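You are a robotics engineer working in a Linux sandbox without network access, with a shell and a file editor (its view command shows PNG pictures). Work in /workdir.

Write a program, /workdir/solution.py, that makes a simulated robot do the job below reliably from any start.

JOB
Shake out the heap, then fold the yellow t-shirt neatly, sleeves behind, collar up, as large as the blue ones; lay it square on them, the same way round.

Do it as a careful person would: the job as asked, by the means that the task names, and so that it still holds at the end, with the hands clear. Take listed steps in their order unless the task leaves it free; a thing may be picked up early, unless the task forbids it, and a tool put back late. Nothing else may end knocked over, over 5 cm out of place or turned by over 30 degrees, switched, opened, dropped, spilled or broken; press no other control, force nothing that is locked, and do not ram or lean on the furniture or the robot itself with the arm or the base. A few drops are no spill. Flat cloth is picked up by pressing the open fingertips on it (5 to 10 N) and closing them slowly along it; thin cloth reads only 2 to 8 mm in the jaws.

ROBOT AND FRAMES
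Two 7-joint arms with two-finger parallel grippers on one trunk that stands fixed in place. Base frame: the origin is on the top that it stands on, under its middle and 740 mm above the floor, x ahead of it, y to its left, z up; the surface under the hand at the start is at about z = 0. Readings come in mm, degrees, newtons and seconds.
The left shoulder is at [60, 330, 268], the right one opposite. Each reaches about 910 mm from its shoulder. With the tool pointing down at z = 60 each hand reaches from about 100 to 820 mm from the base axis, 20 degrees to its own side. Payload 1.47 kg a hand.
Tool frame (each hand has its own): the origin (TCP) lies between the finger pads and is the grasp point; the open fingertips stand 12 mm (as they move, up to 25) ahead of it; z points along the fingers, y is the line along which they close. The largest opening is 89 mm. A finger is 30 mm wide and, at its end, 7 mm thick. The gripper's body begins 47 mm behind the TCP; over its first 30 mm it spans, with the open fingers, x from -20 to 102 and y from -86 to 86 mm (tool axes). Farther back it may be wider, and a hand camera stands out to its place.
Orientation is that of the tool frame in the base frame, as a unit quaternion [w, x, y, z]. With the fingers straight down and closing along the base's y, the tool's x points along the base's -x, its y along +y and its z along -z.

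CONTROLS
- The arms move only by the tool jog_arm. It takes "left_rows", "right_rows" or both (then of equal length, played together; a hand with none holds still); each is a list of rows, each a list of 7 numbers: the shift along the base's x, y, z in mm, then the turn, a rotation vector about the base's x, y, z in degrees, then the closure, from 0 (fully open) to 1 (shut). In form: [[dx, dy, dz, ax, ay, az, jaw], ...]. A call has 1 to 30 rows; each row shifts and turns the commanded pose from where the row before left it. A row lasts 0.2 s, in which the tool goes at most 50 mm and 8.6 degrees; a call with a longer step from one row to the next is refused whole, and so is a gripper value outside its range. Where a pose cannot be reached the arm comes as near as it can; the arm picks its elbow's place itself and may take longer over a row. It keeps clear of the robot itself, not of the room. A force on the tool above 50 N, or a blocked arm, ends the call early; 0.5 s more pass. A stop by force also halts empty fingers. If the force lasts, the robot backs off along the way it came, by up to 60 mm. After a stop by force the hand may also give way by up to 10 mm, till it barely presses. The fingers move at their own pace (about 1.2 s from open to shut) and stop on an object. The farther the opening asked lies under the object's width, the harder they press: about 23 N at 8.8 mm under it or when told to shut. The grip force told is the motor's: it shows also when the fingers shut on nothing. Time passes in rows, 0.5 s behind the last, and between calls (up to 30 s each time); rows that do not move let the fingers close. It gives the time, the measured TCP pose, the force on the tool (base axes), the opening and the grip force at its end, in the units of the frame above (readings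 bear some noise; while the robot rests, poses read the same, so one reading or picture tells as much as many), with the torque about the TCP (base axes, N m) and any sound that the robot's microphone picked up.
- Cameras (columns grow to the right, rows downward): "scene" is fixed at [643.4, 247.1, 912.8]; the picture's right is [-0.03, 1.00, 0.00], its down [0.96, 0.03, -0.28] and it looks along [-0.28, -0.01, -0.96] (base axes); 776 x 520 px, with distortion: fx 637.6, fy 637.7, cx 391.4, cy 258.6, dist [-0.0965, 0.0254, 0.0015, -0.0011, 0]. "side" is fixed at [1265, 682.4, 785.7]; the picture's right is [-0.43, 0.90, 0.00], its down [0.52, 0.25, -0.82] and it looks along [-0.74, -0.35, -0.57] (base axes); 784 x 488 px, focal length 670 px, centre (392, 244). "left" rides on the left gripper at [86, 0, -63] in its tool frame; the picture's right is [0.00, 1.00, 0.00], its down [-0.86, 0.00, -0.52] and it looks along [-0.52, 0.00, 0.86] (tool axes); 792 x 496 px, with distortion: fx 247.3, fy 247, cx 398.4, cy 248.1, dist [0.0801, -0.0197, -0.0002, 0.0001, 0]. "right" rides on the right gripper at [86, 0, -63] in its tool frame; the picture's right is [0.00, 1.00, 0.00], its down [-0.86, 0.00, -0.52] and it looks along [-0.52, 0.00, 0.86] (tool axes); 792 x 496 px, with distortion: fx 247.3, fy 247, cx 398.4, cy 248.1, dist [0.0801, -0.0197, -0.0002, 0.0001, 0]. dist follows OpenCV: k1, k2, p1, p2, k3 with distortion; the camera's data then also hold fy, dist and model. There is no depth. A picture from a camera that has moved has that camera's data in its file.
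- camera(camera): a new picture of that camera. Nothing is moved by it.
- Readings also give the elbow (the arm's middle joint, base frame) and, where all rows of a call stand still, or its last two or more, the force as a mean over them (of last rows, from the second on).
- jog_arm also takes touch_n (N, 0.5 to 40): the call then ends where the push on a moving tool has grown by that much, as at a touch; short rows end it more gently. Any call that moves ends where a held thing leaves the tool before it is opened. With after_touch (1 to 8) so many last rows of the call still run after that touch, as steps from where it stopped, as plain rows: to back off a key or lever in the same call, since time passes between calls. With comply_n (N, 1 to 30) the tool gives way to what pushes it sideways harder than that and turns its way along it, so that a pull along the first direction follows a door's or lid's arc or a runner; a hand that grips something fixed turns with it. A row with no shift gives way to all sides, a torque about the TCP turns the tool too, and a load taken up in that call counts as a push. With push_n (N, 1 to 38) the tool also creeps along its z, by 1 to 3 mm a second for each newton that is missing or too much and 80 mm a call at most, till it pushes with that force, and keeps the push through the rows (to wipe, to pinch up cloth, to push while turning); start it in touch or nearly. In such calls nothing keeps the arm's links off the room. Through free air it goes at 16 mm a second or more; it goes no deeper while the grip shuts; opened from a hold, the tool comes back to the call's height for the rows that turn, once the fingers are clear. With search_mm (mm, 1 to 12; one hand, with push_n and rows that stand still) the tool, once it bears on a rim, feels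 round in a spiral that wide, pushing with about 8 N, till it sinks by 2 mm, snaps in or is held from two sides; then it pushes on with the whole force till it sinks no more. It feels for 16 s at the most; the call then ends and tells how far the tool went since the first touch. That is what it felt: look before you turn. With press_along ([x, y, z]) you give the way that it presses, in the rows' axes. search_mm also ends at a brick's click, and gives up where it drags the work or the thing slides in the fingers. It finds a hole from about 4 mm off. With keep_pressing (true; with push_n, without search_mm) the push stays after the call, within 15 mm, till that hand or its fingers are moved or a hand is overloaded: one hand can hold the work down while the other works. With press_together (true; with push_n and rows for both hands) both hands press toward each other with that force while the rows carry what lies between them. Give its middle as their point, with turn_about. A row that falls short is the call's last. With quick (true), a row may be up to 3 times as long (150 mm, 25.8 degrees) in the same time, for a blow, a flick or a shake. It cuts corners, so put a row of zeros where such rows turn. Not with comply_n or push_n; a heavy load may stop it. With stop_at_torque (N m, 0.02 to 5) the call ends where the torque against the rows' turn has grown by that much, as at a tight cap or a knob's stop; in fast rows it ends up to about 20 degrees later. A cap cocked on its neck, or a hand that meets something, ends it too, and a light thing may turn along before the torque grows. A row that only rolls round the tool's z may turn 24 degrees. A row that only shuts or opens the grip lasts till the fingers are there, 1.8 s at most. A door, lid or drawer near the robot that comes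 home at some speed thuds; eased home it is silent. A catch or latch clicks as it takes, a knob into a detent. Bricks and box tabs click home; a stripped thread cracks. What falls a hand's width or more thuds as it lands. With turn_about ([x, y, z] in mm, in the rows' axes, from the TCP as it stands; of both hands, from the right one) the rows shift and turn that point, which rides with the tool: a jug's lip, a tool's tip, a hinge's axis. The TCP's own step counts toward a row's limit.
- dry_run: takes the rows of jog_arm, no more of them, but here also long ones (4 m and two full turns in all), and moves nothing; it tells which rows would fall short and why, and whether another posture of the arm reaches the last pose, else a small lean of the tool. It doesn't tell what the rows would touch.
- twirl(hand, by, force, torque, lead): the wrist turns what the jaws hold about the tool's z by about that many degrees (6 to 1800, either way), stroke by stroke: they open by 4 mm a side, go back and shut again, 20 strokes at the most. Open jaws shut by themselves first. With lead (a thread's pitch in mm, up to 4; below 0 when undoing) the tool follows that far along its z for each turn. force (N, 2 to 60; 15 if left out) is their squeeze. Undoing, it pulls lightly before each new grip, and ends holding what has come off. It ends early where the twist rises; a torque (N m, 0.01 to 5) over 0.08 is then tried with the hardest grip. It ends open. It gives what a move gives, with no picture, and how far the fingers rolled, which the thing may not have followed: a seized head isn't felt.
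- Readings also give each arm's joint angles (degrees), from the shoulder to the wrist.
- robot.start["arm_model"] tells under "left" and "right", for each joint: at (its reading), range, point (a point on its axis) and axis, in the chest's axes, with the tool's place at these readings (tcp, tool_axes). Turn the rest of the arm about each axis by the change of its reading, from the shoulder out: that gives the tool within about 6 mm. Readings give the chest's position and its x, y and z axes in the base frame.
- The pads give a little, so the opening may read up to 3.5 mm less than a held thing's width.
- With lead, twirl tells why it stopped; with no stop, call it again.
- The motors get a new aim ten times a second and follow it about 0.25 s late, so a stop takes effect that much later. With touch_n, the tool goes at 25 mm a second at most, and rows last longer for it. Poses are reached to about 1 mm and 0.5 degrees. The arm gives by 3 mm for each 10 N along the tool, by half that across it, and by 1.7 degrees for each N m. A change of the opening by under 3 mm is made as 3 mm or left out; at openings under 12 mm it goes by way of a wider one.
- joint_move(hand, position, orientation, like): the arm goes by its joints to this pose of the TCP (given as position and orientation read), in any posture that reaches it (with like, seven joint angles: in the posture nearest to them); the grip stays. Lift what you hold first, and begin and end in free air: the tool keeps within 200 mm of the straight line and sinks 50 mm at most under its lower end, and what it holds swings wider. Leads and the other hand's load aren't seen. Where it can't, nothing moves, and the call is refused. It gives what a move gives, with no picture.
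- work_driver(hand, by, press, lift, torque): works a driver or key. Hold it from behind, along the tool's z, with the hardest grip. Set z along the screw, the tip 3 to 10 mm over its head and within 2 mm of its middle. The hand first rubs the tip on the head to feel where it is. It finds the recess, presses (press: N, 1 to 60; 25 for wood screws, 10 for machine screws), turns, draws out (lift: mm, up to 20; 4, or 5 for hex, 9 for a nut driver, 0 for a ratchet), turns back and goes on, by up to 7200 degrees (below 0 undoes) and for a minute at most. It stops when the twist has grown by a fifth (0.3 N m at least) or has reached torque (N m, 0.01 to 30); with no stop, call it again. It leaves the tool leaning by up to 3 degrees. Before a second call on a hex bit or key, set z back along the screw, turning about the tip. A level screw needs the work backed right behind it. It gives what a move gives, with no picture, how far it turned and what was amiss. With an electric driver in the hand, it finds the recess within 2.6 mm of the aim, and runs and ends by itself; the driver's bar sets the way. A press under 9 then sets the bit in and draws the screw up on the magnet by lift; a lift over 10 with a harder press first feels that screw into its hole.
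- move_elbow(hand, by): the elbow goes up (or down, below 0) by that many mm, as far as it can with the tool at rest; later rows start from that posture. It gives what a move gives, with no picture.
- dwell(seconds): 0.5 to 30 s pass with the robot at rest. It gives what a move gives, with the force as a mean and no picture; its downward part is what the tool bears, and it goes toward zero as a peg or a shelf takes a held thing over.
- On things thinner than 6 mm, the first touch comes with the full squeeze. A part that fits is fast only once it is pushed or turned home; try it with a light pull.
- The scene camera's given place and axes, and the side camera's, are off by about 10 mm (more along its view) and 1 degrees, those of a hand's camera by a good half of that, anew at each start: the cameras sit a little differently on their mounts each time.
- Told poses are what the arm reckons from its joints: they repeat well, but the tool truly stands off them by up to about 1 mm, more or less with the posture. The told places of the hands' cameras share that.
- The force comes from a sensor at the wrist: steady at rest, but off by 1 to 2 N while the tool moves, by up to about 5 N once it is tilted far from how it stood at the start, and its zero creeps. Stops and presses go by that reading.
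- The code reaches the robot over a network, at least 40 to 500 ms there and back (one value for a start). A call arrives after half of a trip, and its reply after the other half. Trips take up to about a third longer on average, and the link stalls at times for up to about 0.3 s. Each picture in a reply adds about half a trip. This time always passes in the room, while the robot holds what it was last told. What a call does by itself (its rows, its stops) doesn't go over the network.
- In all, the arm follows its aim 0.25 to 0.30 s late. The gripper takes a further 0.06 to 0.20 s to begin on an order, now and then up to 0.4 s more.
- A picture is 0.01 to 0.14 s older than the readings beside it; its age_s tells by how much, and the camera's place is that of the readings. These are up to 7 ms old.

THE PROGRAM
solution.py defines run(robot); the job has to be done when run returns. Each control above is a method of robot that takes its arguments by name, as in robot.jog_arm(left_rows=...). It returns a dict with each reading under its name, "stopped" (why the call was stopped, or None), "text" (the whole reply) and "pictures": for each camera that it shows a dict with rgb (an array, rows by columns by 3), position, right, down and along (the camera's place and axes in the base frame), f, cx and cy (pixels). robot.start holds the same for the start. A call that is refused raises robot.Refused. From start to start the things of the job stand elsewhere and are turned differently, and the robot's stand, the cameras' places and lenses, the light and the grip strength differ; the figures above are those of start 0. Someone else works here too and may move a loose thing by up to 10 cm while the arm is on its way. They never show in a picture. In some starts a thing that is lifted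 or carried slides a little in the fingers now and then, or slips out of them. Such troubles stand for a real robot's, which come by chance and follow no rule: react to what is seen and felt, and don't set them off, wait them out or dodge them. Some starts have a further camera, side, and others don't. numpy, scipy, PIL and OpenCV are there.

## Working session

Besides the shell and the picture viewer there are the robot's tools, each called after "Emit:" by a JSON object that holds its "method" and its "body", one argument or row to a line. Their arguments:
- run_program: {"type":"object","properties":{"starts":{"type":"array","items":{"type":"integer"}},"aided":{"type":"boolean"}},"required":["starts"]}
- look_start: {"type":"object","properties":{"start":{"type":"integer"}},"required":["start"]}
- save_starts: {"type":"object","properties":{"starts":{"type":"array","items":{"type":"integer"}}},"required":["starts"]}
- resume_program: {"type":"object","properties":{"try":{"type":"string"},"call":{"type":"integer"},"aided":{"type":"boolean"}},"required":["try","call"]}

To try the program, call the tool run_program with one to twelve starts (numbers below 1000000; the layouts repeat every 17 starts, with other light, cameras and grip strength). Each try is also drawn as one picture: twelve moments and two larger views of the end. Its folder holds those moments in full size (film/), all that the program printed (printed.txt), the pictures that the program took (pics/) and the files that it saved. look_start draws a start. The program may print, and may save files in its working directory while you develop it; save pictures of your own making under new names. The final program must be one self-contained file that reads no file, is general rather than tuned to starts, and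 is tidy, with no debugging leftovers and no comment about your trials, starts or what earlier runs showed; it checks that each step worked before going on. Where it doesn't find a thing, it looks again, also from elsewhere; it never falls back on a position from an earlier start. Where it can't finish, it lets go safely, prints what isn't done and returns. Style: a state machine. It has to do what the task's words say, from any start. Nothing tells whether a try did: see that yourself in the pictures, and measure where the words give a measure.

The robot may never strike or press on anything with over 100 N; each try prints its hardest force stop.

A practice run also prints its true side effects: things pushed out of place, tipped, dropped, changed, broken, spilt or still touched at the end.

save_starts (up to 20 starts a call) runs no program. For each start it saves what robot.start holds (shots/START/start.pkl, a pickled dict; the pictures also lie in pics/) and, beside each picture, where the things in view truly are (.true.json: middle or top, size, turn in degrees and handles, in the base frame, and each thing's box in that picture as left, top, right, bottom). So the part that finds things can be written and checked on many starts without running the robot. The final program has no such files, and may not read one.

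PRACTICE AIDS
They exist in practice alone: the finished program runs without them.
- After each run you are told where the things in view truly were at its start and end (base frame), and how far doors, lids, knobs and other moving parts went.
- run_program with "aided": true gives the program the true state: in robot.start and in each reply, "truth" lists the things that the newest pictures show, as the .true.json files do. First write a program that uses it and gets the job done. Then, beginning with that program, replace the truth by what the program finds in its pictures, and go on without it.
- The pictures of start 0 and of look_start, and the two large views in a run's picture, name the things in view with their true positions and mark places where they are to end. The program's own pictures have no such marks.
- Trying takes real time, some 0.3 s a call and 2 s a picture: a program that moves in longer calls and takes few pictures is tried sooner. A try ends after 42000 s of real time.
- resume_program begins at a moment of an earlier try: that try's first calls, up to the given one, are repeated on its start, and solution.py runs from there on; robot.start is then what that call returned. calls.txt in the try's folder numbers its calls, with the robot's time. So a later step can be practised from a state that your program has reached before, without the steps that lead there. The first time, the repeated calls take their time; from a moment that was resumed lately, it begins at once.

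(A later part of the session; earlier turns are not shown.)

```bash
cd /workdir && python - <<'E'
import sys; sys.path.insert(0,'dev')
from ed import edit
s=open('src/f_plans.py').read()
a=s.index('    def edge_grips(self, outline, packet):'); b=s.index('    def lift_keys(self')
s=s[:a]+'''    def grip(self, edge, outward):
        """A grip of the folded shirt's edge; None where the fingers would meet a flank of the pile."""
        outside = self.room.pile.outside(edge - np.outer([-10, 15, 38], outward))
        on_pile = outside[-1] < -10
        return Grip(edge + (10 + on_pile * self.room.pile.height) * UP, outward, 14, 25) if on_pile or outside.min() > 25 else None

    def edge_grips(self, outline, packet):
        """Grips along the upper edge."""
        return [self.grip(packet.at((out, outline.extent(packet.at((out, 0)), packet.up))), packet.up)
                for out in np.linspace(-1, 1, 9) * (packet.size[0] / 2 - 32)]

    def shoulder_holds(self, outline, packet):
        """Ways for the hands to take the shoulders: across the edge, and across the corners, which needs less room."""
        ways = {side: heading(packet.angle - 45 * side) for side in (1, -1)}
        corners = [self.grip(outline.tip(packet.at(packet.size / 2 * (side, 1)), way), way) for side, way in ways.items()]
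        holds = [(cost, grips) for pair in (self.edge_grips(outline, packet)[::8], corners) if all(pair)
                 for cost, grips in self.handler.hands_for(pair)]
        trials = [(grips, self.handler.plan(grips, lambda hand, yaw: [])) for cost, grips in holds if cost < min(holds, key=first)[0] + 12]
        return [grips for grips, trial in trials if trial and trial.strain < 7]

    def plan(self, outline, packet):
        """The next move toward the pile."""
        misfit, draw = self.misfit(packet), self.draw(outline, packet)
        if draw and self.misfit(draw.goal) < 0.3 * misfit + 12:
            return draw
        pile, holds = self.room.pile, self.shoulder_holds(outline, packet)
        for (short, turn), grips in itertools.product(self.LANDINGS, holds):
            goal = Box(pile.origin + short * heading(pile.angle + turn / 2), pile.angle + turn, packet.size)
            gate = gateway(self.handler.bases, packet.origin, goal.at((0, 60)))
            kind = short, turn, gate is None
            if self.misfit(goal) > max(misfit - 20, 20) or self.failures[kind] > 4 or not self.has_room(goal):
                continue
            course = self.handler.plan(grips, *(functools.partial(self.lift_keys, grips, packet, goal, gate, lead)
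                                                for lead in ((1, -1) if gate else (0,))))
            if course and (not short or self.draw(drawn(goal.corners()), goal)):
                self.failures[kind] = -4
                return Move(course, goal, True)
            self.failures[kind] += 1
        if draw:
            return draw
        self.failures.subtract(self.failures.keys())
        raise NoWay("the arms cannot bring the folded shirt to the pile from there")

    def has_room(self, packets):
        edges = np.r_[CORNERS, (CORNERS + np.roll(CORNERS, 1, 0)) / 2] * packets.size / 2
        return self.handler.free(packets.at(edges), 30, 500).min() > -12

'''+s[b:]
a=s.index('    def draw(self, outline, packet):'); b=s.index('    def draw_keys(self')
s=s[:a]+'''    def draw(self, outline, packet):
        """The move that best draws the shirt toward the pile; or None."""
        rated = []
        for cost, grips, start, goal in self.draws(outline, packet):
            end = goal.facing(goal.angle + packet.angle - start.angle)
            if self.misfit(end) < self.misfit(packet) - 5 and self.has_room(start.toward(goal, np.linspace(0.1, 1, 10))):
                rated.append((cost + (self.misfit(end) / 8) ** 2, grips, start, goal, end))
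        for _, grips, start, goal, end in sorted(rated, key=first)[:6]:
            for _, taken in self.handler.hands_for(grips):
                course = self.handler.plan(taken, functools.partial(self.draw_keys, taken, start, goal))
                if course and course.strain < 6:
                    return Move(course, end, False)
        return None

    def draws(self, outline, packet):
        """Ways to draw the shirt by two points of an edge or, a short way, by one:
        their cost, the grips, and the shirt with that edge up before and after."""
        pile = self.room.pile
        for quarter in (0, 90, 180, 270):
            start, goal = (box.facing(box.angle + quarter) for box in (packet, Box(pile.origin, pile.angle, self.size)))
            grips = list(filter(None, self.edge_grips(outline, start)))
            goal = Box(goal.at((0, np.clip((goal.size - start.size)[1] / 2, 0, 10))), goal.angle, start.size)
            if len(grips) > 1 and self.can_steer(start, goal, grips[0], grips[-1]):
                yield 0, [grips[0], grips[-1]], start, goal
            for grip in grips:
                target = goal.at(start.local(grip.held))
                for _ in range(3):
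                    target = target + 0.8 * (goal.origin - trailed(start, grip.held, target).origin)
                way = at_height(target - grip.held, 0)
                if norm(way) < 280 and min(unit(way) @ start.up, unit(way) @ unit(grip.held - start.origin)) > 0.6:
                    cost = 3 + norm(way) / 20 + (start.local(grip.held)[0] / 40) ** 2 + 3 * (quarter == 0)
                    yield cost, [grip], start, trailed(start, grip.held, target)

    @staticmethod
    def can_steer(start, goal, *grips):
        """Whether both grips pull, and neither would have to push, on the arc from start to goal."""
        stage = start.toward(goal, np.float64(0.01))
        (aside, ahead), ends = start.local(stage.origin), start.local(np.array([grip.held for grip in grips]))
        moment = GYRATION ** 2 * np.radians(stage.angle - start.angle) + ends[0, 1] * aside
        return np.ptp(ends[:, 0]) > 105 and ends[0, 0] * ahead < moment < ends[1, 0] * ahead and abs(aside) < 0.7 * ahead

'''+s[b:]
open('src/f_plans.py','w').write(s)
edit('src/f_plans.py',("        self.landings = list(self.LANDINGS)\n","        self.failures = collections.Counter()       # a landing that cannot be planned time after time is left out\n"),
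 ("sorted(options, key=lambda option: option[0])","sorted(options, key=by_cost)"),("min(last.values(), key=lambda option: option[0])","min(last.values(), key=by_cost)"),
 ("min(holds, key=first)","min(holds, key=by_cost)"),("sorted(rated, key=first)","sorted(rated, key=by_cost)"))
edit('src/a_geom.py',('def norm(v):','def by_cost(option):\n    return option[0]\n\n\ndef norm(v):'))
edit('src/e_moves.py',("key=lambda way: way[0])","key=by_cost)"))
edit('src/h_holds.py',("ways.sort(key=lambda way: way[0])","ways.sort(key=by_cost)"),("plans.sort(key=lambda plan: plan[0])","plans.sort(key=by_cost)"))
edit('src/g_eyes.py',("min(sights, key=lambda sight: sight[0])","min(sights, key=by_cost)"),('.max() / 19,','.max() / 20,'))
edit('src/d_sight.py',("min(fits, key=lambda fit: fit[0])","min(fits, key=by_cost)"))
edit('src/i_job.py',("ON_PILE = 16.0 ","ON_PILE = 16.5 "),
('''        ready = self.shaker.used and spread.flat and spread.face > 0
        if ready or (self.shaker.used and self.room.pile.outside(self.outline.rim).min() < 110):
            self.eyes.follow_pile()
        self.plan_ahead()
        if not ready:
''','''        if self.shaker.used and self.room.pile.outside(self.outline.rim).min() < 110:
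            self.eyes.follow_pile()
        self.plan_ahead()
        if not (self.shaker.used and spread.flat and spread.face > 0):
'''),
('''        self.see(PACKET_HEIGHT, views if norm(self.packet.origin - self.room.pile.origin) < 90 else None)
        self.packet = self.outline.box().facing(self.packet.angle)
        height = self.room.ground(self.packet.origin) + PACKET_HEIGHT
        flaws = packet_flaws(self.outline, self.views, self.packet, self.size, height)
        if max(flaws.values()) > 1 + 0.01 * self.handlings:
''','''        if norm(self.packet.origin - self.room.pile.origin) > 130:
            views = self.eyes.overhead(self.packet.origin)[1]
        self.see(PACKET_HEIGHT, views)
        self.packet = self.outline.box().facing(self.packet.angle)
        misfit, height = self.carrier.misfit(self.packet), self.room.ground(self.packet.origin) + PACKET_HEIGHT
        flaws = packet_flaws(self.outline, self.views, self.packet, self.size, height)
        draped = self.moves and misfit > 30
        if max(flaws.values()) > (2.5 if draped else 1 + 0.01 * self.handlings):
'''),
('''        if self.carrier.misfit(self.packet) < ON_PILE + 1.5 * min(self.moves, 5):
            return State.DONE
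        return State.CARRY if self.moves < 7''','''        if misfit < ON_PILE + min(self.moves, 5):
            return State.DONE
        return State.CARRY if self.moves < 8'''),
('''        self.take(move.course, PACKET_HEIGHT, 3)
        self.moves += 1
''','''        self.moves += 1
        self.take(move.course, PACKET_HEIGHT, 3)
'''))
edit('dev/mock0.py',("    def dwell(s","    def dry_run(s,**k): return dict(text='',stopped=None)\n    def dwell(s"))
edit('dev/aid.py',("            s.n+=1; s.note(r)","            if name=='dry_run': print('  DRY',r['text'][:400].replace('\\n',' | '),flush=True); s.tl=time.time(); return r\n            s.n+=1; s.note(r)"))
E
cat dev/lib.py | head -40; cat > /tmp/t1.py <<'E'
import sys; sys.path.insert(0,'/workdir/dev')
from land import *
import hooks
for i in map(int,sys.argv[1:]):
    h=handler(i); c=Carrier(h,SIZE); pile=h.room.pile; x,y,a=PACK[i]; p=Box([x,y,0],a,(208,230)); t=time.time(); out=[]
    try:
        while c.misfit(p)>12 and len(out)<4:
            m=c.plan(drawn(p.corners()),p); g=list(m.course.grips.values())
            out.append('%s%d slant %d strain %.1f to %s turn %d'%('L' if m.lifted else 'D',len(g),wrap(bearing(g[0].outward)-p.angle),m.course.strain,pile.local(m.goal.origin).round(),wrap(m.goal.angle-pile.angle))); p=m.goal
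    except NoWay as e: out.append('NOWAY')
    print(i,' | '.join(out),'%.0fs'%(time.time()-t),flush=True)
E
export OPENBLAS_NUM_THREADS=1; python /tmp/t1.py 5 3 9 2 0 1 12 & python /tmp/t1.py 6 10 13 4 8 7 16 11; wait
```

```text
import glob,pickle,json,sys,time
exec(compile(''.join(open(f).read() for f in sorted(glob.glob('/workdir/src/[a-z]_*.py'))),'/tmp/all_src.py','exec'))
open('/tmp/all_src.py','w').write(''.join(open(f).read() for f in sorted(glob.glob('/workdir/src/[a-z]_*.py'))))
np.set_printoptions(precision=1,suppress=True,linewidth=160)
ROOMS={**{i:(45,1032,430) for i in(0,1,8,11)},**{i:(-45,530,545) for i in(3,4,5,12,13,16)},**{i:(-45,622,545) for i in(2,6,7,10)},9:(-45,718,555),14:(135,290,425),15:(45,430,418)}
def start(i): return pickle.load(open(f'/workdir/shots/{i}/start.pkl','rb'))
def arms_of(s): return {h:Arm(s['arm_model'][h],np.array(s['chest position']),h=='left') for h in HANDS}
def loadview(f):
    p=json.load(open(f.replace('.png','.json'))); p['rgb']=cv2.imread(f)[...,::-1].copy(); return View(p)
def recs(f):
    with open(f,'rb') as fh:
        while True:
            try: yield pickle.load(fh)
            except EOFError: return
6 L2 slant 45 strain 1.7 to [0. 0.] turn 0 12s
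5 L2 slant 45 strain 0.7 to [ 0. 80.] turn 0 | D2 slant -180 strain 0.4 to [ 0. -7.] turn 0 | D1 slant 0 strain 0.7 to [-1.  7.] turn -3 26s
10 L2 slant 0 strain 9.5 to [0. 0.] turn 0 10s
3 L2 slant 0 strain 6.2 to [ 0. 40.] turn 0 | D2 slant -180 strain 0.2 to [ 0. -7.] turn 0 | D1 slant 0 strain 0.2 to [-1.  7.] turn -3 26s
9 L2 slant 45 strain 1.0 to [0. 0.] turn 0 17s
2 L2 slant 45 strain 0.6 to [0. 0.] turn 0 15s
0 D2 slant 90 strain 0.5 to [-4.  0.] turn 0 2s
13 L2 slant 0 strain 6.6 to [  0. 120.] turn 0 | D2 slant -180 strain 0.8 to [ 0. -7.] turn 0 | D1 slant 0 strain 0.2 to [-1.  7.] turn -3 81s
1 D2 slant 90 strain 0.4 to [-3. -0.] turn 0 1s
4 L2 slant 0 strain 7.9 to [ 0. 40.] turn 0 | D2 slant -180 strain 0.1 to [ 0. -7.] turn 0 | D1 slant 0 strain 0.2 to [1. 7.] turn 3 22s
8 D2 slant 90 strain 0.8 to [-3. -0.] turn 0 2s
12 L2 slant 0 strain 6.6 to [-0. 40.] turn 0 | D2 slant -180 strain 5.8 to [-0. -7.] turn 0 | D1 slant 0 strain 0.4 to [-1.  7.] turn -3 27s
7 L2 slant 0 strain 1.3 to [0. 0.] turn 0 5s
16 L2 slant 0 strain 4.8 to [ 0. 40.] turn 0 | D2 slant -180 strain 0.2 to [ 0. -7.] turn 0 | D1 slant 0 strain 0.4 to [-1.  7.] turn -3 21s
11 D2 slant 90 strain 0.3 to [-3. -0.] turn 0 2s
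```

```bash
cd /workdir && grep -v "^[0-9]* \(joint_move\|camera\)" runs/019_start3/printed.txt | cut -c1-220 | awk '/folding the shirt in half/{f=1} f' | head -70; sed -n 250,280p runs/019_start3/calls.txt | cut -c1-100; tail -3 runs/018_start1/calls.txt | cut -c1-200
```

```text
folding the shirt in half
  TAKE 10 keys strain 1.0 cost 7 l[142, -142, 7]>[513, 105, 30] lean 7 r[235, -270, 14]>[592, -18, 28] lean 30
  AIM left [-4.5 -3. ] 0s
  AIM right [ 3. -3.] 0s
251 jog_arm 4  | think 0.2 real 8/4577 t 488.5(+2.3)  l[136, -143, 34] w37.6 f0 r[250, -275, 38] w37.6 f0
252 jog_arm 4 push | think 0.0 real 36/4613 t 490.5(+2.0)  l[150, -145, 29] w3.2 f3 r[252, -261, 33] w3.6 f0
  PINCH l w3.2 z4 r w3.6 z12 0s
254 jog_arm 19  | think 0.0 real 124/4741 t 495.1(+4.6)  l[496, 108, 51] w2.9 f1 r[603, -30, 50] w3.6 f1
256 jog_arm 7  | think 0.0 real 35/4781 t 497.5(+2.4)  l[506, 125, 155] w88.7 f0 r[628, -32, 155] w88.3 f0
checking the folded shirt
  PACKET at [668.4 405.6] turn -2.8 size [204.5 228.1] want [208.3 235.6] misfit 672 {'size': 0.4, 'sticking out': 0.38, 'corners': 0.26, 'collar': 0.34} own [485.   -2.1] 38.7 pile [-261.6  229.8] 41.5 clock 4846
    TRUE {'centre': [479.0, -10.0, 15.0], 'size': None, 'yaw': None, 'top_z': 39.0, 'neck': [562.0, 54.0, 6.0], 'corners': [[640.0, -4.0, 7.0], [514.0, 152.0, 12.0], [334.0, -1.0, 13.0], [458.0, -150.0, 6.0]]} BLUE [-262
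bringing the folded shirt onto the pile
  TAKE 14 keys strain 1.5 cost 12 l[513, 133, 15]>[-211, 376, 38] lean 28 r[615, 0, 13]>[-119, 266, 40] lean 19
  AIM left [4.5 0. ] 0s
  AIM right [4.5 3. ] 0s
283 jog_arm 4  | think 0.3 real 21/4953 t 549.3(+2.7)  l[506, 138, 40] w41.6 f1 r[621, -6, 38] w42.4 f0
284 jog_arm 4 push | think 0.0 real 99/5053 t 551.3(+2.0)  l[503, 121, 36] w4.4 f3 r[605, -4, 33] w5.5 f6
  PINCH l w4.4 z14 r w5.5 z9 0s
286 jog_arm 9  | think 0.0 real 133/5195 t 554.7(+3.4)  l[344, 14, 302] w3.6 f0 r[457, -114, 293] w4.8 f1
288 jog_arm 29  | think 0.0 real 220/5420 t 561.4(+6.7)  l[-220, 383, 66] w3.2 f14 r[-111, 262, 67] w4.0 f5
290 jog_arm 7  | think 0.0 real 105/5534 t 565.0(+3.6)  l[-214, 403, 162] w88.7 f0 r[-89, 257, 164] w88.7 f1
checking the folded shirt
  LENIENT the folded shirt is not neat: sticking out
  PACKET at [-11.1  34.8] turn -5.1 size [212.4 221.6] want [208.3 235.6] misfit 37 {'size': 0.74, 'sticking out': 1.63, 'corners': 0.39, 'collar': 0.67} own [-246.8  255.4] 38.1 pile [-264.6  223.6] 43.1 clock 5541
    TRUE {'centre': [-253.0, 248.0, 54.0], 'size': None, 'yaw': None, 'top_z': 78.0, 'neck': [-165.0, 311.0, 36.0], 'corners': [[-108.0, 235.0, 51.0], [-226.0, 390.0, 12.0], [-396.0, 257.0, 52.0], [-274.0, 105.0, 54.0]]}
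bringing the folded shirt onto the pile
  TAKE 12 keys strain 0.4 cost 3 l[-225, 375, 34]>[-254, 328, 64] lean 17 r[-114, 240, 39]>[-148, 221, 59] lean 6
  TROUBLE Trouble('there is no free way for the arms')
checking the folded shirt
  LENIENT the folded shirt is not neat: sticking out
  PACKET at [-11.6  35.6] turn -3.9 size [213.8 222.6] want [208.3 235.6] misfit 36 {'size': 0.69, 'sticking out': 1.54, 'corners': 0.45, 'collar': 0.62} own [-246.1  256.5] 38.9 pile [-264.3  223.7] 42.9 clock 5590
    TRUE {'centre': [-253.0, 248.0, 54.0], 'size': None, 'yaw': None, 'top_z': 78.0, 'neck': [-165.0, 311.0, 36.0], 'corners': [[-108.0, 235.0, 51.0], [-226.0, 390.0, 12.0], [-396.0, 257.0, 52.0], [-274.0, 105.0, 54.0]]}
bringing the folded shirt onto the pile
  TAKE 6 keys strain 0.1 cost 0 l[-323, 194, 50]>[-326, 167, 58] lean 6
  GO_ON key 0 strain 0.1 (planned 0.1) dq {'l': [-18, 0, 18, 0, 1, 0, -1]} {'l': [138, -2, 22, 126, 2, 64, -72]}
  AIM left [-1.5 -1.5] 0s
304 jog_arm 5  | think 0.3 real 23/5653 t 598.1(+2.1)  l[-327, 192, 76] w38.0 f1 r[-92, 166, 256] w88.7 f0
305 jog_arm 4 push | think 0.0 real 76/5728 t 600.1(+2.0)  l[-315, 203, 71] w7.2 f7 r[-92, 165, 256] w88.7 f0
  PINCH l w7.2 z46 0s
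307 jog_arm 3  | think 0.0 real 56/5792 t 601.6(+1.5)  l[-332, 160, 79] w6.8 f0 r[-92, 165, 256] w88.7 f0
309 jog_arm 6  | think 0.0 real 49/5847 t 603.7(+2.1)  l[-350, 144, 187] w77.5 f1 r[-92, 165, 256] w88.7 f0
checking the folded shirt
  PACKET at [-0.7 13.8] turn 4.0 size [200.9 232.5] want [208.3 235.6] misfit 19 {'size': 0.39, 'sticking out': 0.92, 'corners': 0.21, 'collar': 0.91} own [-254.7  233.6] 46.9 pile [-264.3  223.7] 42.9 clock 5832
    TRUE {'centre': [-267.0, 220.0, 54.0], 'size': None, 'yaw': None, 'top_z': 75.0, 'neck': [-184.0, 293.0, 51.0], 'corners': [[-280.0, 79.0, 48.0], [-113.0, 252.0, 36.0], [-252.0, 384.0, 37.0], [-405.0, 207.0, 54.0]]} 
done
250 486.7 s camera
251 488.5 s jog_arm
252 490.5 s jog_arm
253 490.6 s camera
254 495.1 s jog_arm
255 495.2 s camera
256 497.5 s jog_arm
257 500.7 s joint_move
258 503.1 s joint_move
259 504.6 s joint_move
260 505.9 s joint_move
261 507.5 s joint_move
262 511.5 s joint_move
263 513.9 s joint_move
264 514.0 s camera
265 514.2 s camera
266 514.4 s camera
267 518.1 s joint_move
268 519.9 s joint_move
269 521.8 s joint_move
270 523.1 s joint_move
271 524.5 s joint_move
272 525.7 s joint_move
273 529.8 s joint_move
274 529.9 s camera
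275 530.1 s camera
276 530.3 s camera
277 539.9 s joint_move
278 541.8 s joint_move
279 544.3 s joint_move
280 546.6 s joint_move
218 432.5 s camera
219 432.8 s camera
220 433.6 s camera
```

```bash
cd /workdir && export OPENBLAS_NUM_THREADS=1 && (FLAT=1 B1=1 ELL=10 MOST=9 timeout 560 dev/mk.sh 3 & FLAT=1 B1=1 ELL=10 MOST=9 timeout 560 dev/mk.sh 0; wait); for i in 3 0; do grep -v "profile\|AIM" /tmp/mock_$i.txt | cut -c1-250 | tail -32; done
```

```text
  PINCH l w3.5 z3 r w3.5 z4 0s
  STRETCH span 347 0s
seeing how the yellow shirt lies
  SEE 7 area 161932 open 1 flat 1 face 1 [0.9 0.  0.6 0.2 0.4] ([555, 34], 216)  clock 160
  REHEARSE [555, 34] 215 folding -5.3 8s
  FOLDS {1: 113} FOLD_SIDE [555, 34] 215.6 
folding a side in
  TAKE 10 keys strain 0.3 cost 2 l[451, 152, 4]>[498, 86, 12] lean 6 r[146, 4, 8]>[259, -154, 18] lean 17
  PINCH l w3.5 z3 r w3.5 z6 0s
checking the folded sides
  FOLDS {1: 96, -1: 131} FOLD_SIDE [555, 40] 215.9 
folding a side in
  TAKE 10 keys strain 0.0 cost 1 l[633, -99, 6]>[603, -57, 13] lean 11 r[425, -323, 5]>[326, -186, 28] lean 8
  PINCH l w3.5 z3 r w3.5 z3 0s
checking the folded sides
  FOLDS {1: 95, -1: 131} FOLD_HALF [548, 52] 218.8 
folding the shirt in half
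  TAKE 10 keys strain 2.6 cost 7 l[153, -165, 8]>[532, 132, 30] lean 8 r[278, -307, 13]>[636, -13, 29] lean 28
  PINCH l w3.5 z3 r w3.5 z5 0s
checking the folded shirt
  LENIENT the folded shirt is not neat: size
  PACKET at [709.9 406. ] turn -6.9 size [281.7 247.3] want [226.8 256.7] misfit 751 {'size': 2.74, 'sticking out': 0.88, 'corners': 0.84, 'collar': 1.11} own [514.2  -8.1] 36.4 pile [-268.3  229.7] 43.3 clock 192
bringing the folded shirt onto the pile
  TAKE 14 keys strain 2.5 cost 11 l[534, 132, 15]>[-266, 361, 61] lean 18 r[649, -40, 13]>[-141, 214, 62] lean 10
  PINCH l w3.5 z5 r w3.5 z7 0s
checking the folded shirt
  LENIENT the folded shirt is not neat: collar
  PACKET at [  8.9 -26.1] turn -6.3 size [280.3 267.1] want [226.8 256.7] misfit 49 {'size': 2.67, 'sticking out': 1.25, 'corners': 1.18, 'collar': 11.04} own [-281.1  205.3] 37.0 pile [-268.3  229.7] 43.3 clock 207
bringing the folded shirt onto the pile
  TAKE 7 keys strain 0.1 cost 1 l[-241, 371, 58]>[-261, 391, 66] lean 25 r[-146, 239, 54]>[-147, 264, 63] lean 13
Not done: the yellow shirt does not lie folded on the pile. Stopped while bringing the folded shirt onto the pile: the shirt has been handled 9 times.
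=== END 3 extent [-147.  -168.8] [158.7 134.8] sim 342 s, real 215 s
  PINCH l w3.5 z3 0s
checking the folded sides
  FOLDS {1: 97, -1: 126} FOLD_SIDE [261, 431] 330.9 
folding a side in
  TAKE 10 keys strain 0.4 cost 2 l[353, 574, 5]>[312, 500, 18] lean 9
  PINCH l w3.5 z3 0s
checking the folded sides
  LENIENT a side does not stay folded
  FOLDS {1: 96, -1: 126} FOLD_HALF [260, 431] 331.2 
folding the shirt in half
  TAKE 10 keys strain 0.1 cost 1 l[696, 299, 9]>[310, 542, 28] lean 13 r[617, 146, 9]>[209, 417, 29] lean 12
   MOCK clearance 7 jm {'left': (159, 12, 159, [696.0, 299.0, 115.0]), 'right': (145, 4, 145, [483.0, 237.0, 369.0])}
  PINCH l w3.5 z3 r w3.5 z3 0s
checking the folded shirt
  LENIENT the folded shirt is not neat: size
  PACKET at [232.1 303.7] turn 24.9 size [267.  241.6] want [224.9 255. ] misfit 342 {'size': 2.11, 'sticking out': 1.29, 'corners': 1.0, 'collar': 0.44} own [335.6 426.6] 148.6 pile [311.4  45.1] 123.8 clock 69
bringing the folded shirt onto the pile
  TAKE 12 keys strain 0.4 cost 3 l[316, 558, 13]>[359, 164, 63] lean 12 r[226, 374, 12]>[194, 31, 59] lean 9
  PINCH l w3.5 z4 r w3.5 z3 0s
checking the folded shirt
  LENIENT the folded shirt is not neat: size
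  PACKET at [ -3.8 -44.5] turn -4.2 size [311.3 204.8] want [224.9 255. ] misfit 58 {'size': 4.32, 'sticking out': 0.8, 'corners': 1.22, 'collar': 0.59} own [333.7   5.5] 119.4 pile [312.2  44.7] 123.7 clock 77
bringing the folded shirt onto the pile
  TAKE 7 keys strain 0.4 cost 2 l[372, 127, 56]>[348, 166, 66] lean 19 r[217, 23, 53]>[195, 47, 62] lean 8
  PINCH l w3.5 z18 r w3.5 z49 0s
checking the folded shirt
  LENIENT the folded shirt is not neat: size
  PACKET at [-3.1 -8. ] turn 1.3 size [313.7 231.5] want [224.9 255. ] misfit 50 {'size': 4.44, 'sticking out': 0.34, 'corners': 1.17, 'collar': 0.25} own [314.   36.3] 125.0 pile [312.2  44.7] 123.7 clock 85
bringing the folded shirt onto the pile
  TAKE 7 keys strain 0.4 cost 1 l[335, 170, 58]>[342, 175, 67] lean 27 r[203, 87, 55]>[202, 90, 64] lean 14
Not done: the yellow shirt does not lie folded on the pile. Stopped while bringing the folded shirt onto the pile: the shirt has been handled 9 times.
=== END 0 extent [-164.5 -129.2] [159.3 120.6] sim 244 s, real 95 s
```

```bash
cd /workdir && cat > dev/lab2.py <<'E'
"""resume experiments on the transfer: the next file in /workdir/q is run"""
import sys,os; sys.path.insert(0,'/workdir/dev')
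import lib,traceback,hooks,b1
from lib import *
from aid import Logged
class Wrap:
    def __init__(s,robot,n):
        s.r=robot; s.Refused=robot.Refused; s.start={**start(n),**{k:v for k,v in robot.start.items() if k!='pictures'}}
    def __getattr__(s,name): return getattr(s.r,name)
class Lab(b1.B1):
    def __init__(s,robot,n,x,y,a):
        r=Logged(Wrap(robot,n)); r.t=r.start.get('time',0); super().__init__(r); f=f'/workdir/data/pile_{n}.pkl'
        if os.path.exists(f): s.eyes.first_sight=pickle.load(open(f,'rb')); s.room.pile=s.eyes.first_sight[0]
        else: s.eyes.find_pile(); pickle.dump(s.eyes.first_sight,open(f,'wb'))
        p=s.room.pile; print('  PILE',p.origin,round(p.angle,1),p.size,r.blue)
        s.size=p.size+ROUNDING; s.folder,s.carrier=Folder(s.handler,s.size),Carrier(s.handler,s.size)
        s.packet=Box([x,y,0],a,s.size); s.expected=ring(s.packet.origin,190); s.handlings=12; s.planned_for=p; s.spread=None; s.folds={}
    def plan_ahead(s): pass
    def start_over(s,reason):
        if 'not neat' in str(reason): return super().start_over(reason)
        raise Unfinished(str(reason))
    def go(s,state=State.CHECK_PACKET,most=7):
        for _ in range(most):
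            print(state.value,flush=True)
            if state is State.DONE: break
            state=s.step(state)
        s.body.look(s.cam); return state
def run(robot):
    for f in sorted(glob.glob('/workdir/q/*.py')):
        g=f.replace('/q/','/q/done/')
        try: os.rename(f,g)
        except OSError: continue
        print('EXPERIMENT',os.path.basename(f),time.strftime('%H:%M:%S'))
        env=dict(globals()); env['robot']=robot
        try: exec(open(g).read(),env)
        except Exception: traceback.print_exc(file=sys.stdout)
        print('END',time.strftime('%H:%M:%S')); return
E
ls q q/done | head -30; cat > q/t01.py <<'E'
L=Lab(robot,3,485,-2,39); L.go()
E
cp solution.py data/solution_020pre.py; cat > solution.py <<'E'
import sys; sys.path.insert(0,'/workdir/dev')
from lab2 import run
E
cp solution.py /tmp/stub_lab2.py
cat > /tmp/t2.py <<'E'
import sys; sys.path.insert(0,'/workdir/dev')
import mock,hooks,os
from lab2 import *
os.chdir('/tmp/mock/3'); m=mock.Mock(3); c=m.c; f=Frame([485,-2,0],39); uv=c.uv.copy(); uv[:,0]*=.38; uv[:,1]=uv[:,1]*.48-113; c.set(f.at(uv)+UP*(c.th*(1+.55*c.side))[:,None]); c.settle()
m.start['pictures'].pop('side',None); hooks.QUIET=True
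L=Lab(m,3,485,-2,39); L.go(most=3); os.remove('/workdir/data/pile_3.pkl')
E
export OPENBLAS_NUM_THREADS=1; python /tmp/t2.py 2>&1 | grep -v "joint_move\|camera" | cut -c1-200 | tail -22; ls data/pile*
```

```text
q:
done

q/done:
01.py
02.py
10.py
12.py
21.py
22.py
23.py
24.py
25.py
26.py
    return getattr(self, state.name.lower())()
           ~~~~~~~~~~~~~~~~~~~~~~~~~~~~~~~~~^^
  File "/tmp/all_src.py", line 2461, in carry
    move = self.carrier.plan(self.outline, self.packet)
  File "/tmp/all_src.py", line 1678, in plan
    raise NoWay("the arms cannot bring the folded shirt to the pile from there")
lib.NoWay: the arms cannot bring the folded shirt to the pile from there

During handling of the above exception, another exception occurred:

Traceback (most recent call last):
  File "/tmp/t2.py", line 6, in <module>
    L=Lab(m,3,485,-2,39); L.go(most=3); os.remove('/workdir/data/pile_3.pkl')
                          ~~~~^^^^^^^^
  File "/workdir/dev/lab2.py", line 26, in go
    state=s.step(state)
  File "/tmp/all_src.py", line 2306, in step
    return State.INSPECT if state is State.SHAKE_OUT else self.start_over(trouble)
                                                          ~~~~~~~~~~~~~~~^^^^^^^^^
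  File "/workdir/dev/lab2.py", line 21, in start_over
    raise Unfinished(str(reason))
lib.Unfinished: the arms cannot bring the folded shirt to the pile from there
data/pile_3.pkl
```

```bash
cd /workdir && rm data/pile_3.pkl; export OPENBLAS_NUM_THREADS=1; python /tmp/t2.py 2>&1 | grep -v "joint_move\|camera" | cut -c1-300 | head -12; rm -f data/pile_3.pkl
```

```text
clock 14:26:25
room -46.0 523 549
   MOCK clearance -7 jm {'left': (-7, 13, -7, [388.0, -55.0, 276.0]), 'right': (181, 26, 181, [356.0, -495.0, 351.0])}
  PILE [-272.1  234.2    0. ] 43.9 [217.8 242.1] 
checking the folded shirt
  LENIENT the folded shirt is not neat: size
  PACKET at [694.7 378.5] turn 5.7 size [313.  364.1] want [227.8 258.1] misfit 754 {'size': 5.3, 'sticking out': 3.25, 'corners': 1.35, 'collar': 1.34} own [480.9  -9.9] 49.1 pile [-271.7  234.1] 43.5 clock 10
    TRUE {'centre': [177.0, -116.0, 35.0], 'size': None, 'yaw': None, 'top_z': 129.0, 'neck': [282.0, -132.0, 2.0], 'corners': [[225.0, -219.0, 10.0], [299.0, -133.0, 4.0], [184.0, -22.0, 10.0], [50.0, -89.0, 3.0]]} 
bringing the folded shirt onto the pile
Traceback (most recent call last):
  File "/tmp/all_src.py", line 2304, in step
    return getattr(self, state.name.lower())()
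```

Emit:
{"method": "resume_program", "body": {
  "try": "019_start3",
  "call": 256,
  "aided": true
}}

```text
start 3: the program ran to its end; ended at 693 s after 94 calls; force stops 0; side effects: none; picture: runs/020_start3/film.png
truly, at the start (base frame, mm): yellow t-shirt middle [177.0, -116.0, 35.0], its own corners (two of the hem, then the upper outer ends) [[100.0, -139.0, 2.0], [167.0, -93.0, 1.0], [227.0, -203.0, 1.0], [95.0, -68.0, 3.0]], the middle of its top edge [282.0, -132.0, 2.0], 18% lying open
truly, at the end (base frame, mm): yellow t-shirt middle [-276.0, 228.0, 58.0], its own corners (two of the hem, then the upper outer ends) [[-182.0, 348.0, 42.0], [-133.0, 254.0, 56.0], [-301.0, 161.0, 58.0], [-345.0, 241.0, 52.0]], the middle of its top edge [-222.0, 256.0, 47.0], 28% lying open; folded blue t-shirt middle [-262.0, 231.0, 31.0], turned -46.0 degrees; folded blue t-shirt middle [-265.0, 231.0, 10.0], turned -48.0 degrees
truly, parts that move: floor fan vanes turns from 0 (shut) to 180 (open) degrees: 0 at the start, 0 to 0 on the way, 0 at the end
 w88.7 f0 dq 3
73 camera left  | think 0.0 real 2/1087 t 677.8(+0.0) 
74 camera right  | think 0.0 real 2/1088 t 677.8(+0.0) 
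75 camera scene  | think 0.0 real 2/1090 t 677.8(+0.0) 
  PACKET at [-23.9  29.7] turn -6.8 size [214.7 203.5] want [213.2 240.5] misfit 36 {'size': 1.85, 'sticking out': 1.74, 'corners': 0.48, 'collar': 0.53} own [-255.1  272.1] 34.9 pile [-261.4  234.4] 41.7 clock 1082
    TRUE {'centre': [-267.0, 257.0, 59.0], 'size': None, 'yaw': None, 'top_z': 114.0, 'neck': [-216.0, 295.0, 48.0], 'corners': [[-98.0, 244.0, 21.0], [-227.0, 399.0, 15.0], [-382.0, 292.0, 45.0], [-284.0, 133.0, 89.0]]} BLUE [-262.0, 231.0, 31.0] 44.0
bringing the folded shirt onto the pile
  TAKE 7 keys strain 0.4 cost 1 l[-263, 161, 53]>[-275, 136, 62] lean 7
76 joint_move left  | think 0.7 real 6/1097 t 681.2(+3.4)  l[-260, 159, 182] w88.7 f1 r[293, 18, 227] w88.7 f0 dq 4
  DRY every row is in reach
77 camera left  | think 0.0 real 1/1099 t 681.2(+0.0) 
  AIM left [7.5 3. ] 0s
78 jog_arm 4  | think 0.2 real 21/1120 t 683.2(+2.0)  l[-256, 160, 80] w40.1 f1 r[293, 18, 227] w88.7 f0
79 jog_arm 4 push | think 0.0 real 68/1187 t 685.2(+2.0)  l[-264, 174, 78] w5.5 f3 r[293, 18, 227] w88.7 f0
  PINCH l w5.5 z53 0s
80 camera left  | think 0.0 real 6/1193 t 685.2(+0.0) 
81 jog_arm 4  | think 0.0 real 56/1249 t 687.0(+1.8)  l[-272, 127, 84] w5.5 f1 r[293, 18, 227] w88.7 f1
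82 camera side  | think 0.0 real 5/1255 t 687.0(+0.0) 
83 jog_arm 6  | think 0.0 real 49/1304 t 689.1(+2.1)  l[-257, 108, 190] w73.2 f1 r[293, 18, 227] w88.7 f0
checking the folded shirt
84 joint_move left  | think 0.2 real 4/1308 t 690.6(+1.5)  l[-218, 214, 238] w88.3 f1 r[293, 18, 227] w88.7 f1 dq 3
85 joint_move left  | think 0.0 real 3/1311 t 691.8(+1.2)  l[-206, 211, 301] w88.3 f0 r[293, 18, 227] w88.7 f0 dq 3
86 camera left  | think 0.0 real 2/1313 t 691.8(+0.0) 
87 camera right  | think 0.0 real 2/1315 t 691.8(+0.0) 
88 camera scene  | think 0.0 real 2/1316 t 691.8(+0.0) 
  PACKET at [-7.  12.6] turn -10.2 size [207.7 235.6] want [213.2 240.5] misfit 27 {'size': 0.28, 'sticking out': 0.93, 'corners': 0.5, 'collar': 0.52} own [-256.6  247.8] 31.0 pile [-261.5  234.3] 41.2 clock 1309
    TRUE {'centre': [-276.0, 228.0, 58.0], 'size': None, 'yaw': None, 'top_z': 97.0, 'neck': [-222.0, 256.0, 47.0], 'corners': [[-102.0, 225.0, 34.0], [-221.0, 391.0, 33.0], [-392.0, 262.0, 42.0], [-304.0, 91.0, 65.0]]} BLUE [-262.0, 231.0, 31.0] 44.0
89 camera side  | think 0.5 real 3/1319 t 691.8(+0.0) 
END 16:18:58
```

```bash
cd /workdir; grep -v "^[0-9]* \(joint_move\|camera\)" runs/020_start3/printed.txt | cut -c1-260 | head -50; python dev/sheet.py 4 440 "runs/020_start3/c0*.jpg"; ls runs/020_start3/pics | grep png | tr '\n' ' '
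```

```text
EXPERIMENT t01.py 15:56:59
clock 15:56:59
room -46.0 523 549
REFUSED joint_move it found no way there; nothing moved
REFUSED joint_move it found no way there; nothing moved
  PILE [-261.3  233.9    0. ] 41.5 [203.2 224.5] BLUE [-262.0, 231.0, 31.0] 44.0
checking the folded shirt
  PACKET at [671.3 403.7] turn -3.2 size [202.6 226. ] want [213.2 240.5] misfit 672 {'size': 0.72, 'sticking out': 0.35, 'corners': 0.19, 'collar': 0.55} own [485.4  -2.3] 38.2 pile [-261.6  233.6] 41.5 clock 127
    TRUE {'centre': [479.0, -10.0, 15.0], 'size': None, 'yaw': None, 'top_z': 39.0, 'neck': [562.0, 54.0, 6.0], 'corners': [[640.0, -4.0, 7.0], [514.0, 152.0, 12.0], [334.0, -1.0, 13.0], [458.0, -150.0, 6.0]]} BLUE [-262.0, 231.0, 31.0] 44.0
bringing the folded shirt onto the pile
  TAKE 14 keys strain 7.6 cost 79 l[513, 133, 16]>[-86, 398, 24] lean 22 r[618, -1, 14]>[-42, 248, 21] lean 15
  GO_ON key 0 strain 7.6 (planned 7.6) dq {'l': [0, 0, 0, 0, 1, 0, -1], 'r': [0, 0, 0, 0, 0, 0, 0]} {'l': [44, -3, -25, 149, -34, 2, 53], 'r': [17, 43, 7, 72, 21, 70, -77]}
  DRY left hand would fall short: row 12 (row 12: the arm would meet the robot's body; short by 27.0 mm and 0.0 degrees; another posture of the arm reaches the last pose) | right hand would fall short: row 12, 13 (row 12: the arm would meet the robot's body; s
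  TROUBLE Trouble('the robot foresees that its arms would fall short')
checking the folded shirt
  PACKET at [672.  403.5] turn -3.3 size [203.2 226.8] want [213.2 240.5] misfit 673 {'size': 0.69, 'sticking out': 0.32, 'corners': 0.21, 'collar': 0.48} own [485.6  -1.6] 38.2 pile [-262.3  233.2] 41.6 clock 384
    TRUE {'centre': [479.0, -10.0, 15.0], 'size': None, 'yaw': None, 'top_z': 39.0, 'neck': [562.0, 54.0, 6.0], 'corners': [[640.0, -4.0, 7.0], [514.0, 152.0, 12.0], [334.0, -1.0, 13.0], [458.0, -150.0, 6.0]]} BLUE [-262.0, 231.0, 31.0] 44.0
bringing the folded shirt onto the pile
  TAKE 14 keys strain 6.1 cost 43 l[523, 116, 18]>[-214, 375, 52] lean 30 r[608, 6, 19]>[-117, 264, 48] lean 35
  GO_ON key 0 strain 6.1 (planned 6.1) dq {'l': [5, 0, -5, 0, 0, 0, 0], 'r': [-1, 0, 1, 0, -1, 0, 0]} {'l': [11, 0, 15, 145, 9, 6, -1], 'r': [12, 44, 23, 72, -5, 69, -120]}
  DRY right hand would fall short: row 12, 13 (row 12: the arm would meet the robot's body; short by 7.0 mm and 0.0 degrees; another posture of the arm reaches the last pose)
  AIM left [4.5 1.5] 0s
  AIM right [0.  1.5] 0s
61 jog_arm 6  | think 0.3 real 28/568 t 652.0(+3.2)  l[517, 125, 41] w40.5 f1 r[617, -3, 40] w40.1 f1
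62 jog_arm 4 push | think 0.0 real 57/625 t 654.0(+2.0)  l[511, 112, 36] w6.1 f3 r[603, -12, 34] w5.1 f4
  PINCH l w6.1 z15 r w5.1 z14 0s
64 jog_arm 10  | think 0.0 real 107/738 t 657.8(+3.8)  l[349, 6, 293] w5.5 f0 r[461, -122, 291] w2.9 f1
66 jog_arm 30  | think 0.0 real 199/942 t 665.2(+7.4)  l[-243, 355, 99] w3.2 f0 r[-134, 234, 101] w2.5 f0
67 jog_arm 4  | think 0.0 real 48/990 t 666.7(+1.5)  l[-226, 387, 70] w3.2 f2 r[-110, 257, 71] w2.5 f0
69 jog_arm 8  | think 0.0 real 66/1062 t 669.3(+2.6)  l[-200, 396, 175] w88.7 f0 r[-94, 268, 177] w88.7 f1
checking the folded shirt
  PACKET at [-23.9  29.7] turn -6.8 size [214.7 203.5] want [213.2 240.5] misfit 36 {'size': 1.85, 'sticking out': 1.74, 'corners': 0.48, 'collar': 0.53} own [-255.1  272.1] 34.9 pile [-261.4  234.4] 41.7 clock 1082
    TRUE {'centre': [-267.0, 257.0, 59.0], 'size': None, 'yaw': None, 'top_z': 114.0, 'neck': [-216.0, 295.0, 48.0], 'corners': [[-98.0, 244.0, 21.0], [-227.0, 399.0, 15.0], [-382.0, 292.0, 45.0], [-284.0, 133.0, 89.0]]} BLUE [-262.0, 231.0, 31.0] 44.0
bringing the folded shirt onto the pile
  TAKE 7 keys strain 0.4 cost 1 l[-263, 161, 53]>[-275, 136, 62] lean 7
  DRY every row is in reach
  AIM left [7.5 3. ] 0s
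78 jog_arm 4  | think 0.2 real 21/1120 t 683.2(+2.0)  l[-256, 160, 80] w40.1 f1 r[293, 18, 227] w88.7 f0
79 jog_arm 4 push | think 0.0 real 68/1187 t 685.2(+2.0)  l[-264, 174, 78] w5.5 f3 r[293, 18, 227] w88.7 f0
  PINCH l w5.5 z53 0s
81 jog_arm 4  | think 0.0 real 56/1249 t 687.0(+1.8)  l[-272, 127, 84] w5.5 f1 r[293, 18, 227] w88.7 f1
83 jog_arm 6  | think 0.0 real 49/1304 t 689.1(+2.1)  l[-257, 108, 190] w73.2 f1 r[293, 18, 227] w88.7 f0
checking the folded shirt
  PACKET at [-7.  12.6] turn -10.2 size [207.7 235.6] want [213.2 240.5] misfit 27 {'size': 0.28, 'sticking out': 0.93, 'corners': 0.5, 'collar': 0.52} own [-256.6  247.8] 31.0 pile [-261.5  234.3] 41.2 clock 1309
    TRUE {'centre': [-276.0, 228.0, 58.0], 'size': None, 'yaw': None, 'top_z': 97.0, 'neck': [-222.0, 256.0, 47.0], 'corners': [[-102.0, 225.0, 34.0], [-221.0, 391.0, 33.0], [-392.0, 262.0, 42.0], [-304.0, 91.0, 65.0]]} BLUE [-262.0, 231.0, 31.0] 44.0
END 16:18:58
296_scene.png 297_left.png 298_right.png 317_left.png 318_right.png 319_scene.png 322_left.png 323_right.png 324_scene.png 326_left.png 327_right.png 328_scene.png 333_right.png 334_left.png 335_scene.png 347_left.png 348_right.png 349_scene.png 351_right.png 352_left.png 353_scene.png 361_left.png 362_right.png 365_left.png 367_side.png 370_side.png 376_left.png 377_right.png 378_scene.png 381_left.png 384_left.png 386_side.png 390_left.png 391_right.png 392_scene.png 393_side.png 
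```

View /tmp/m.jpg

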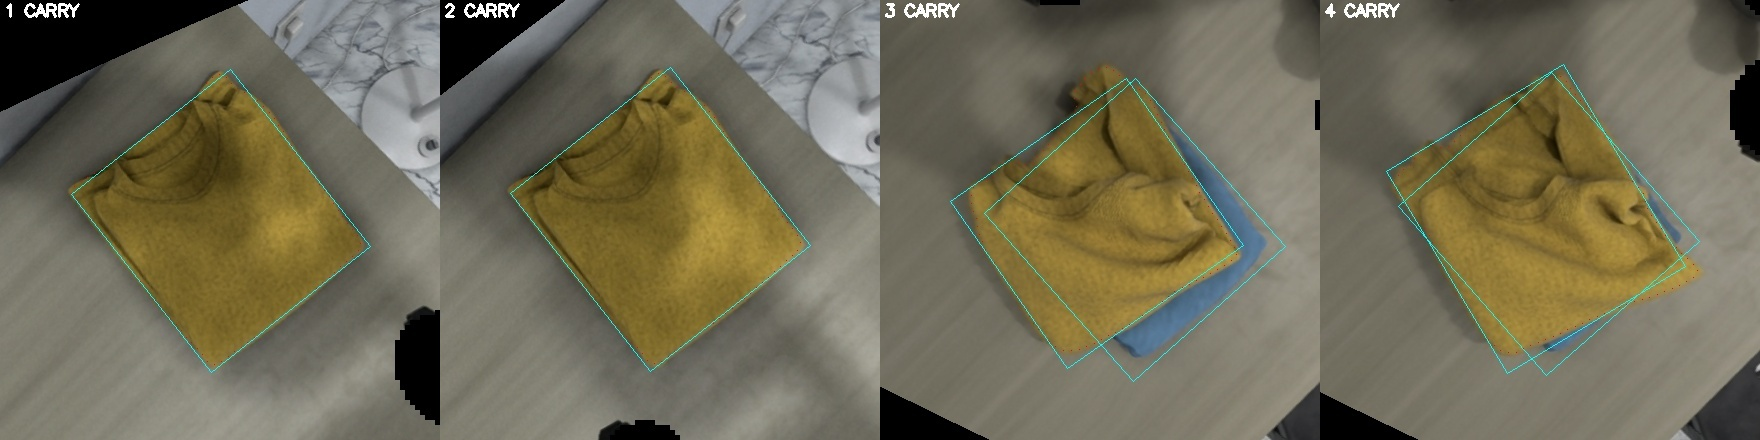

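```bash
cd /workdir && cat dev/z.py | head -20; python dev/z.py 3 620 020_start3/pics 361_left 362_right 365_left 367_side 370_side 352_left
```

```text
import sys,cv2,glob,numpy as np
sys.path.insert(0,'/workdir/dev')
from pm import mont
items=[]
for a in sys.argv[3:]:
    g,*crop=a.split(':')
    for f in sorted(glob.glob('/workdir/runs/'+g)):
        im=cv2.imread(f)
        if crop: x0,y0,x1,y1=map(int,crop[0].split(',')); im=im[y0:y1,x0:x1]
        items.append((np.clip(im*min(115/np.median(im),2.5),0,255).astype('u1'),f.split('/runs/')[1][:3]+' '+f.split('/')[-1][:-4]))
mont(items,int(sys.argv[1]),int(sys.argv[2]))Traceback (most recent call last):
  File "/workdir/dev/z.py", line 10, in <module>
    items.append((np.clip(im*min(115/np.median(im),2.5),0,255).astype('u1'),f.split('/runs/')[1][:3]+' '+f.split('/')[-1][:-4]))
                                     ~~~~~~~~~^^^^
    return _ureduce(a, func=_median, keepdims=keepdims, axis=axis, out=out,
                    overwrite_input=overwrite_input)
    r = func(a, **kwargs)
    rout = mean(part[indexer], axis=axis, out=out)
    return _methods._mean(a, axis=axis, dtype=dtype,
           ~~~~~~~~~~~~~~^^^^^^^^^^^^^^^^^^^^^^^^^^^
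                          out=out, **kwargs)
                          ^^^^^^^^^^^^^^^^^^
    ret = ret / rcount
          ~~~~^~~~~~~~
TypeError: unsupported operand type(s) for /: 'NoneType' and 'int'
```

View /tmp/m.jpg

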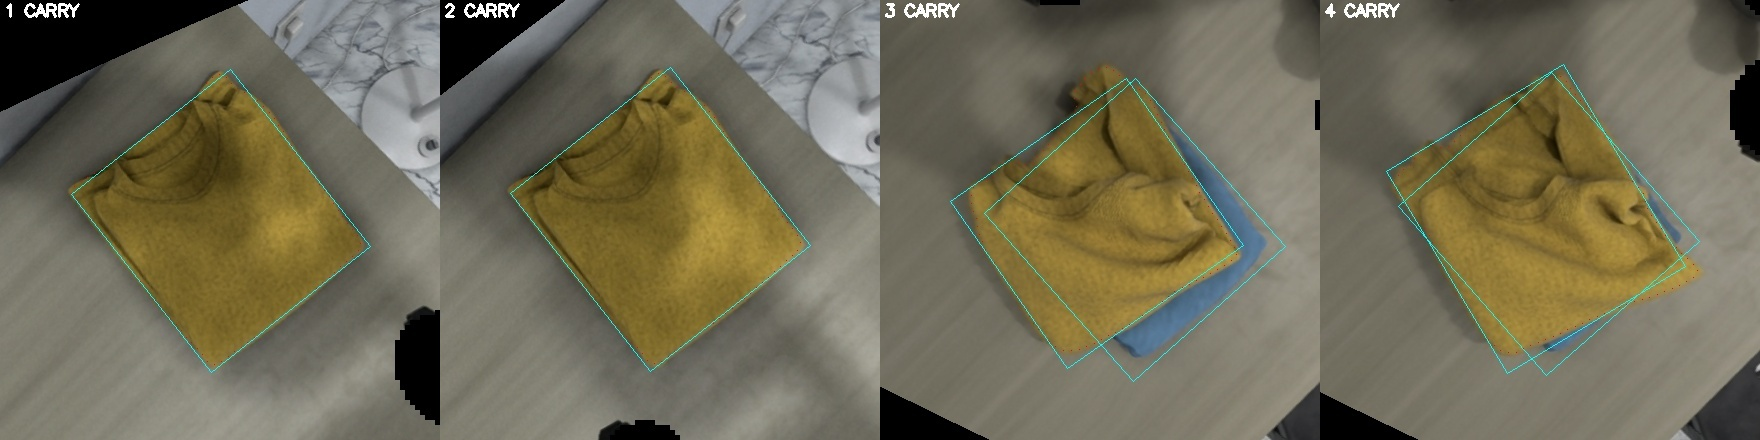

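```bash
cd /workdir && P=020_start3/pics; python dev/z.py 3 600 $P/361_left.png:200,150,600,450 $P/362_right.png:200,150,600,450 $P/365_left.png:200,150,600,450 $P/367_side.png:300,50,700,350 $P/370_side.png:300,50,700,350 $P/352_left.png:200,100,600,400
```

```text
(no output)
```

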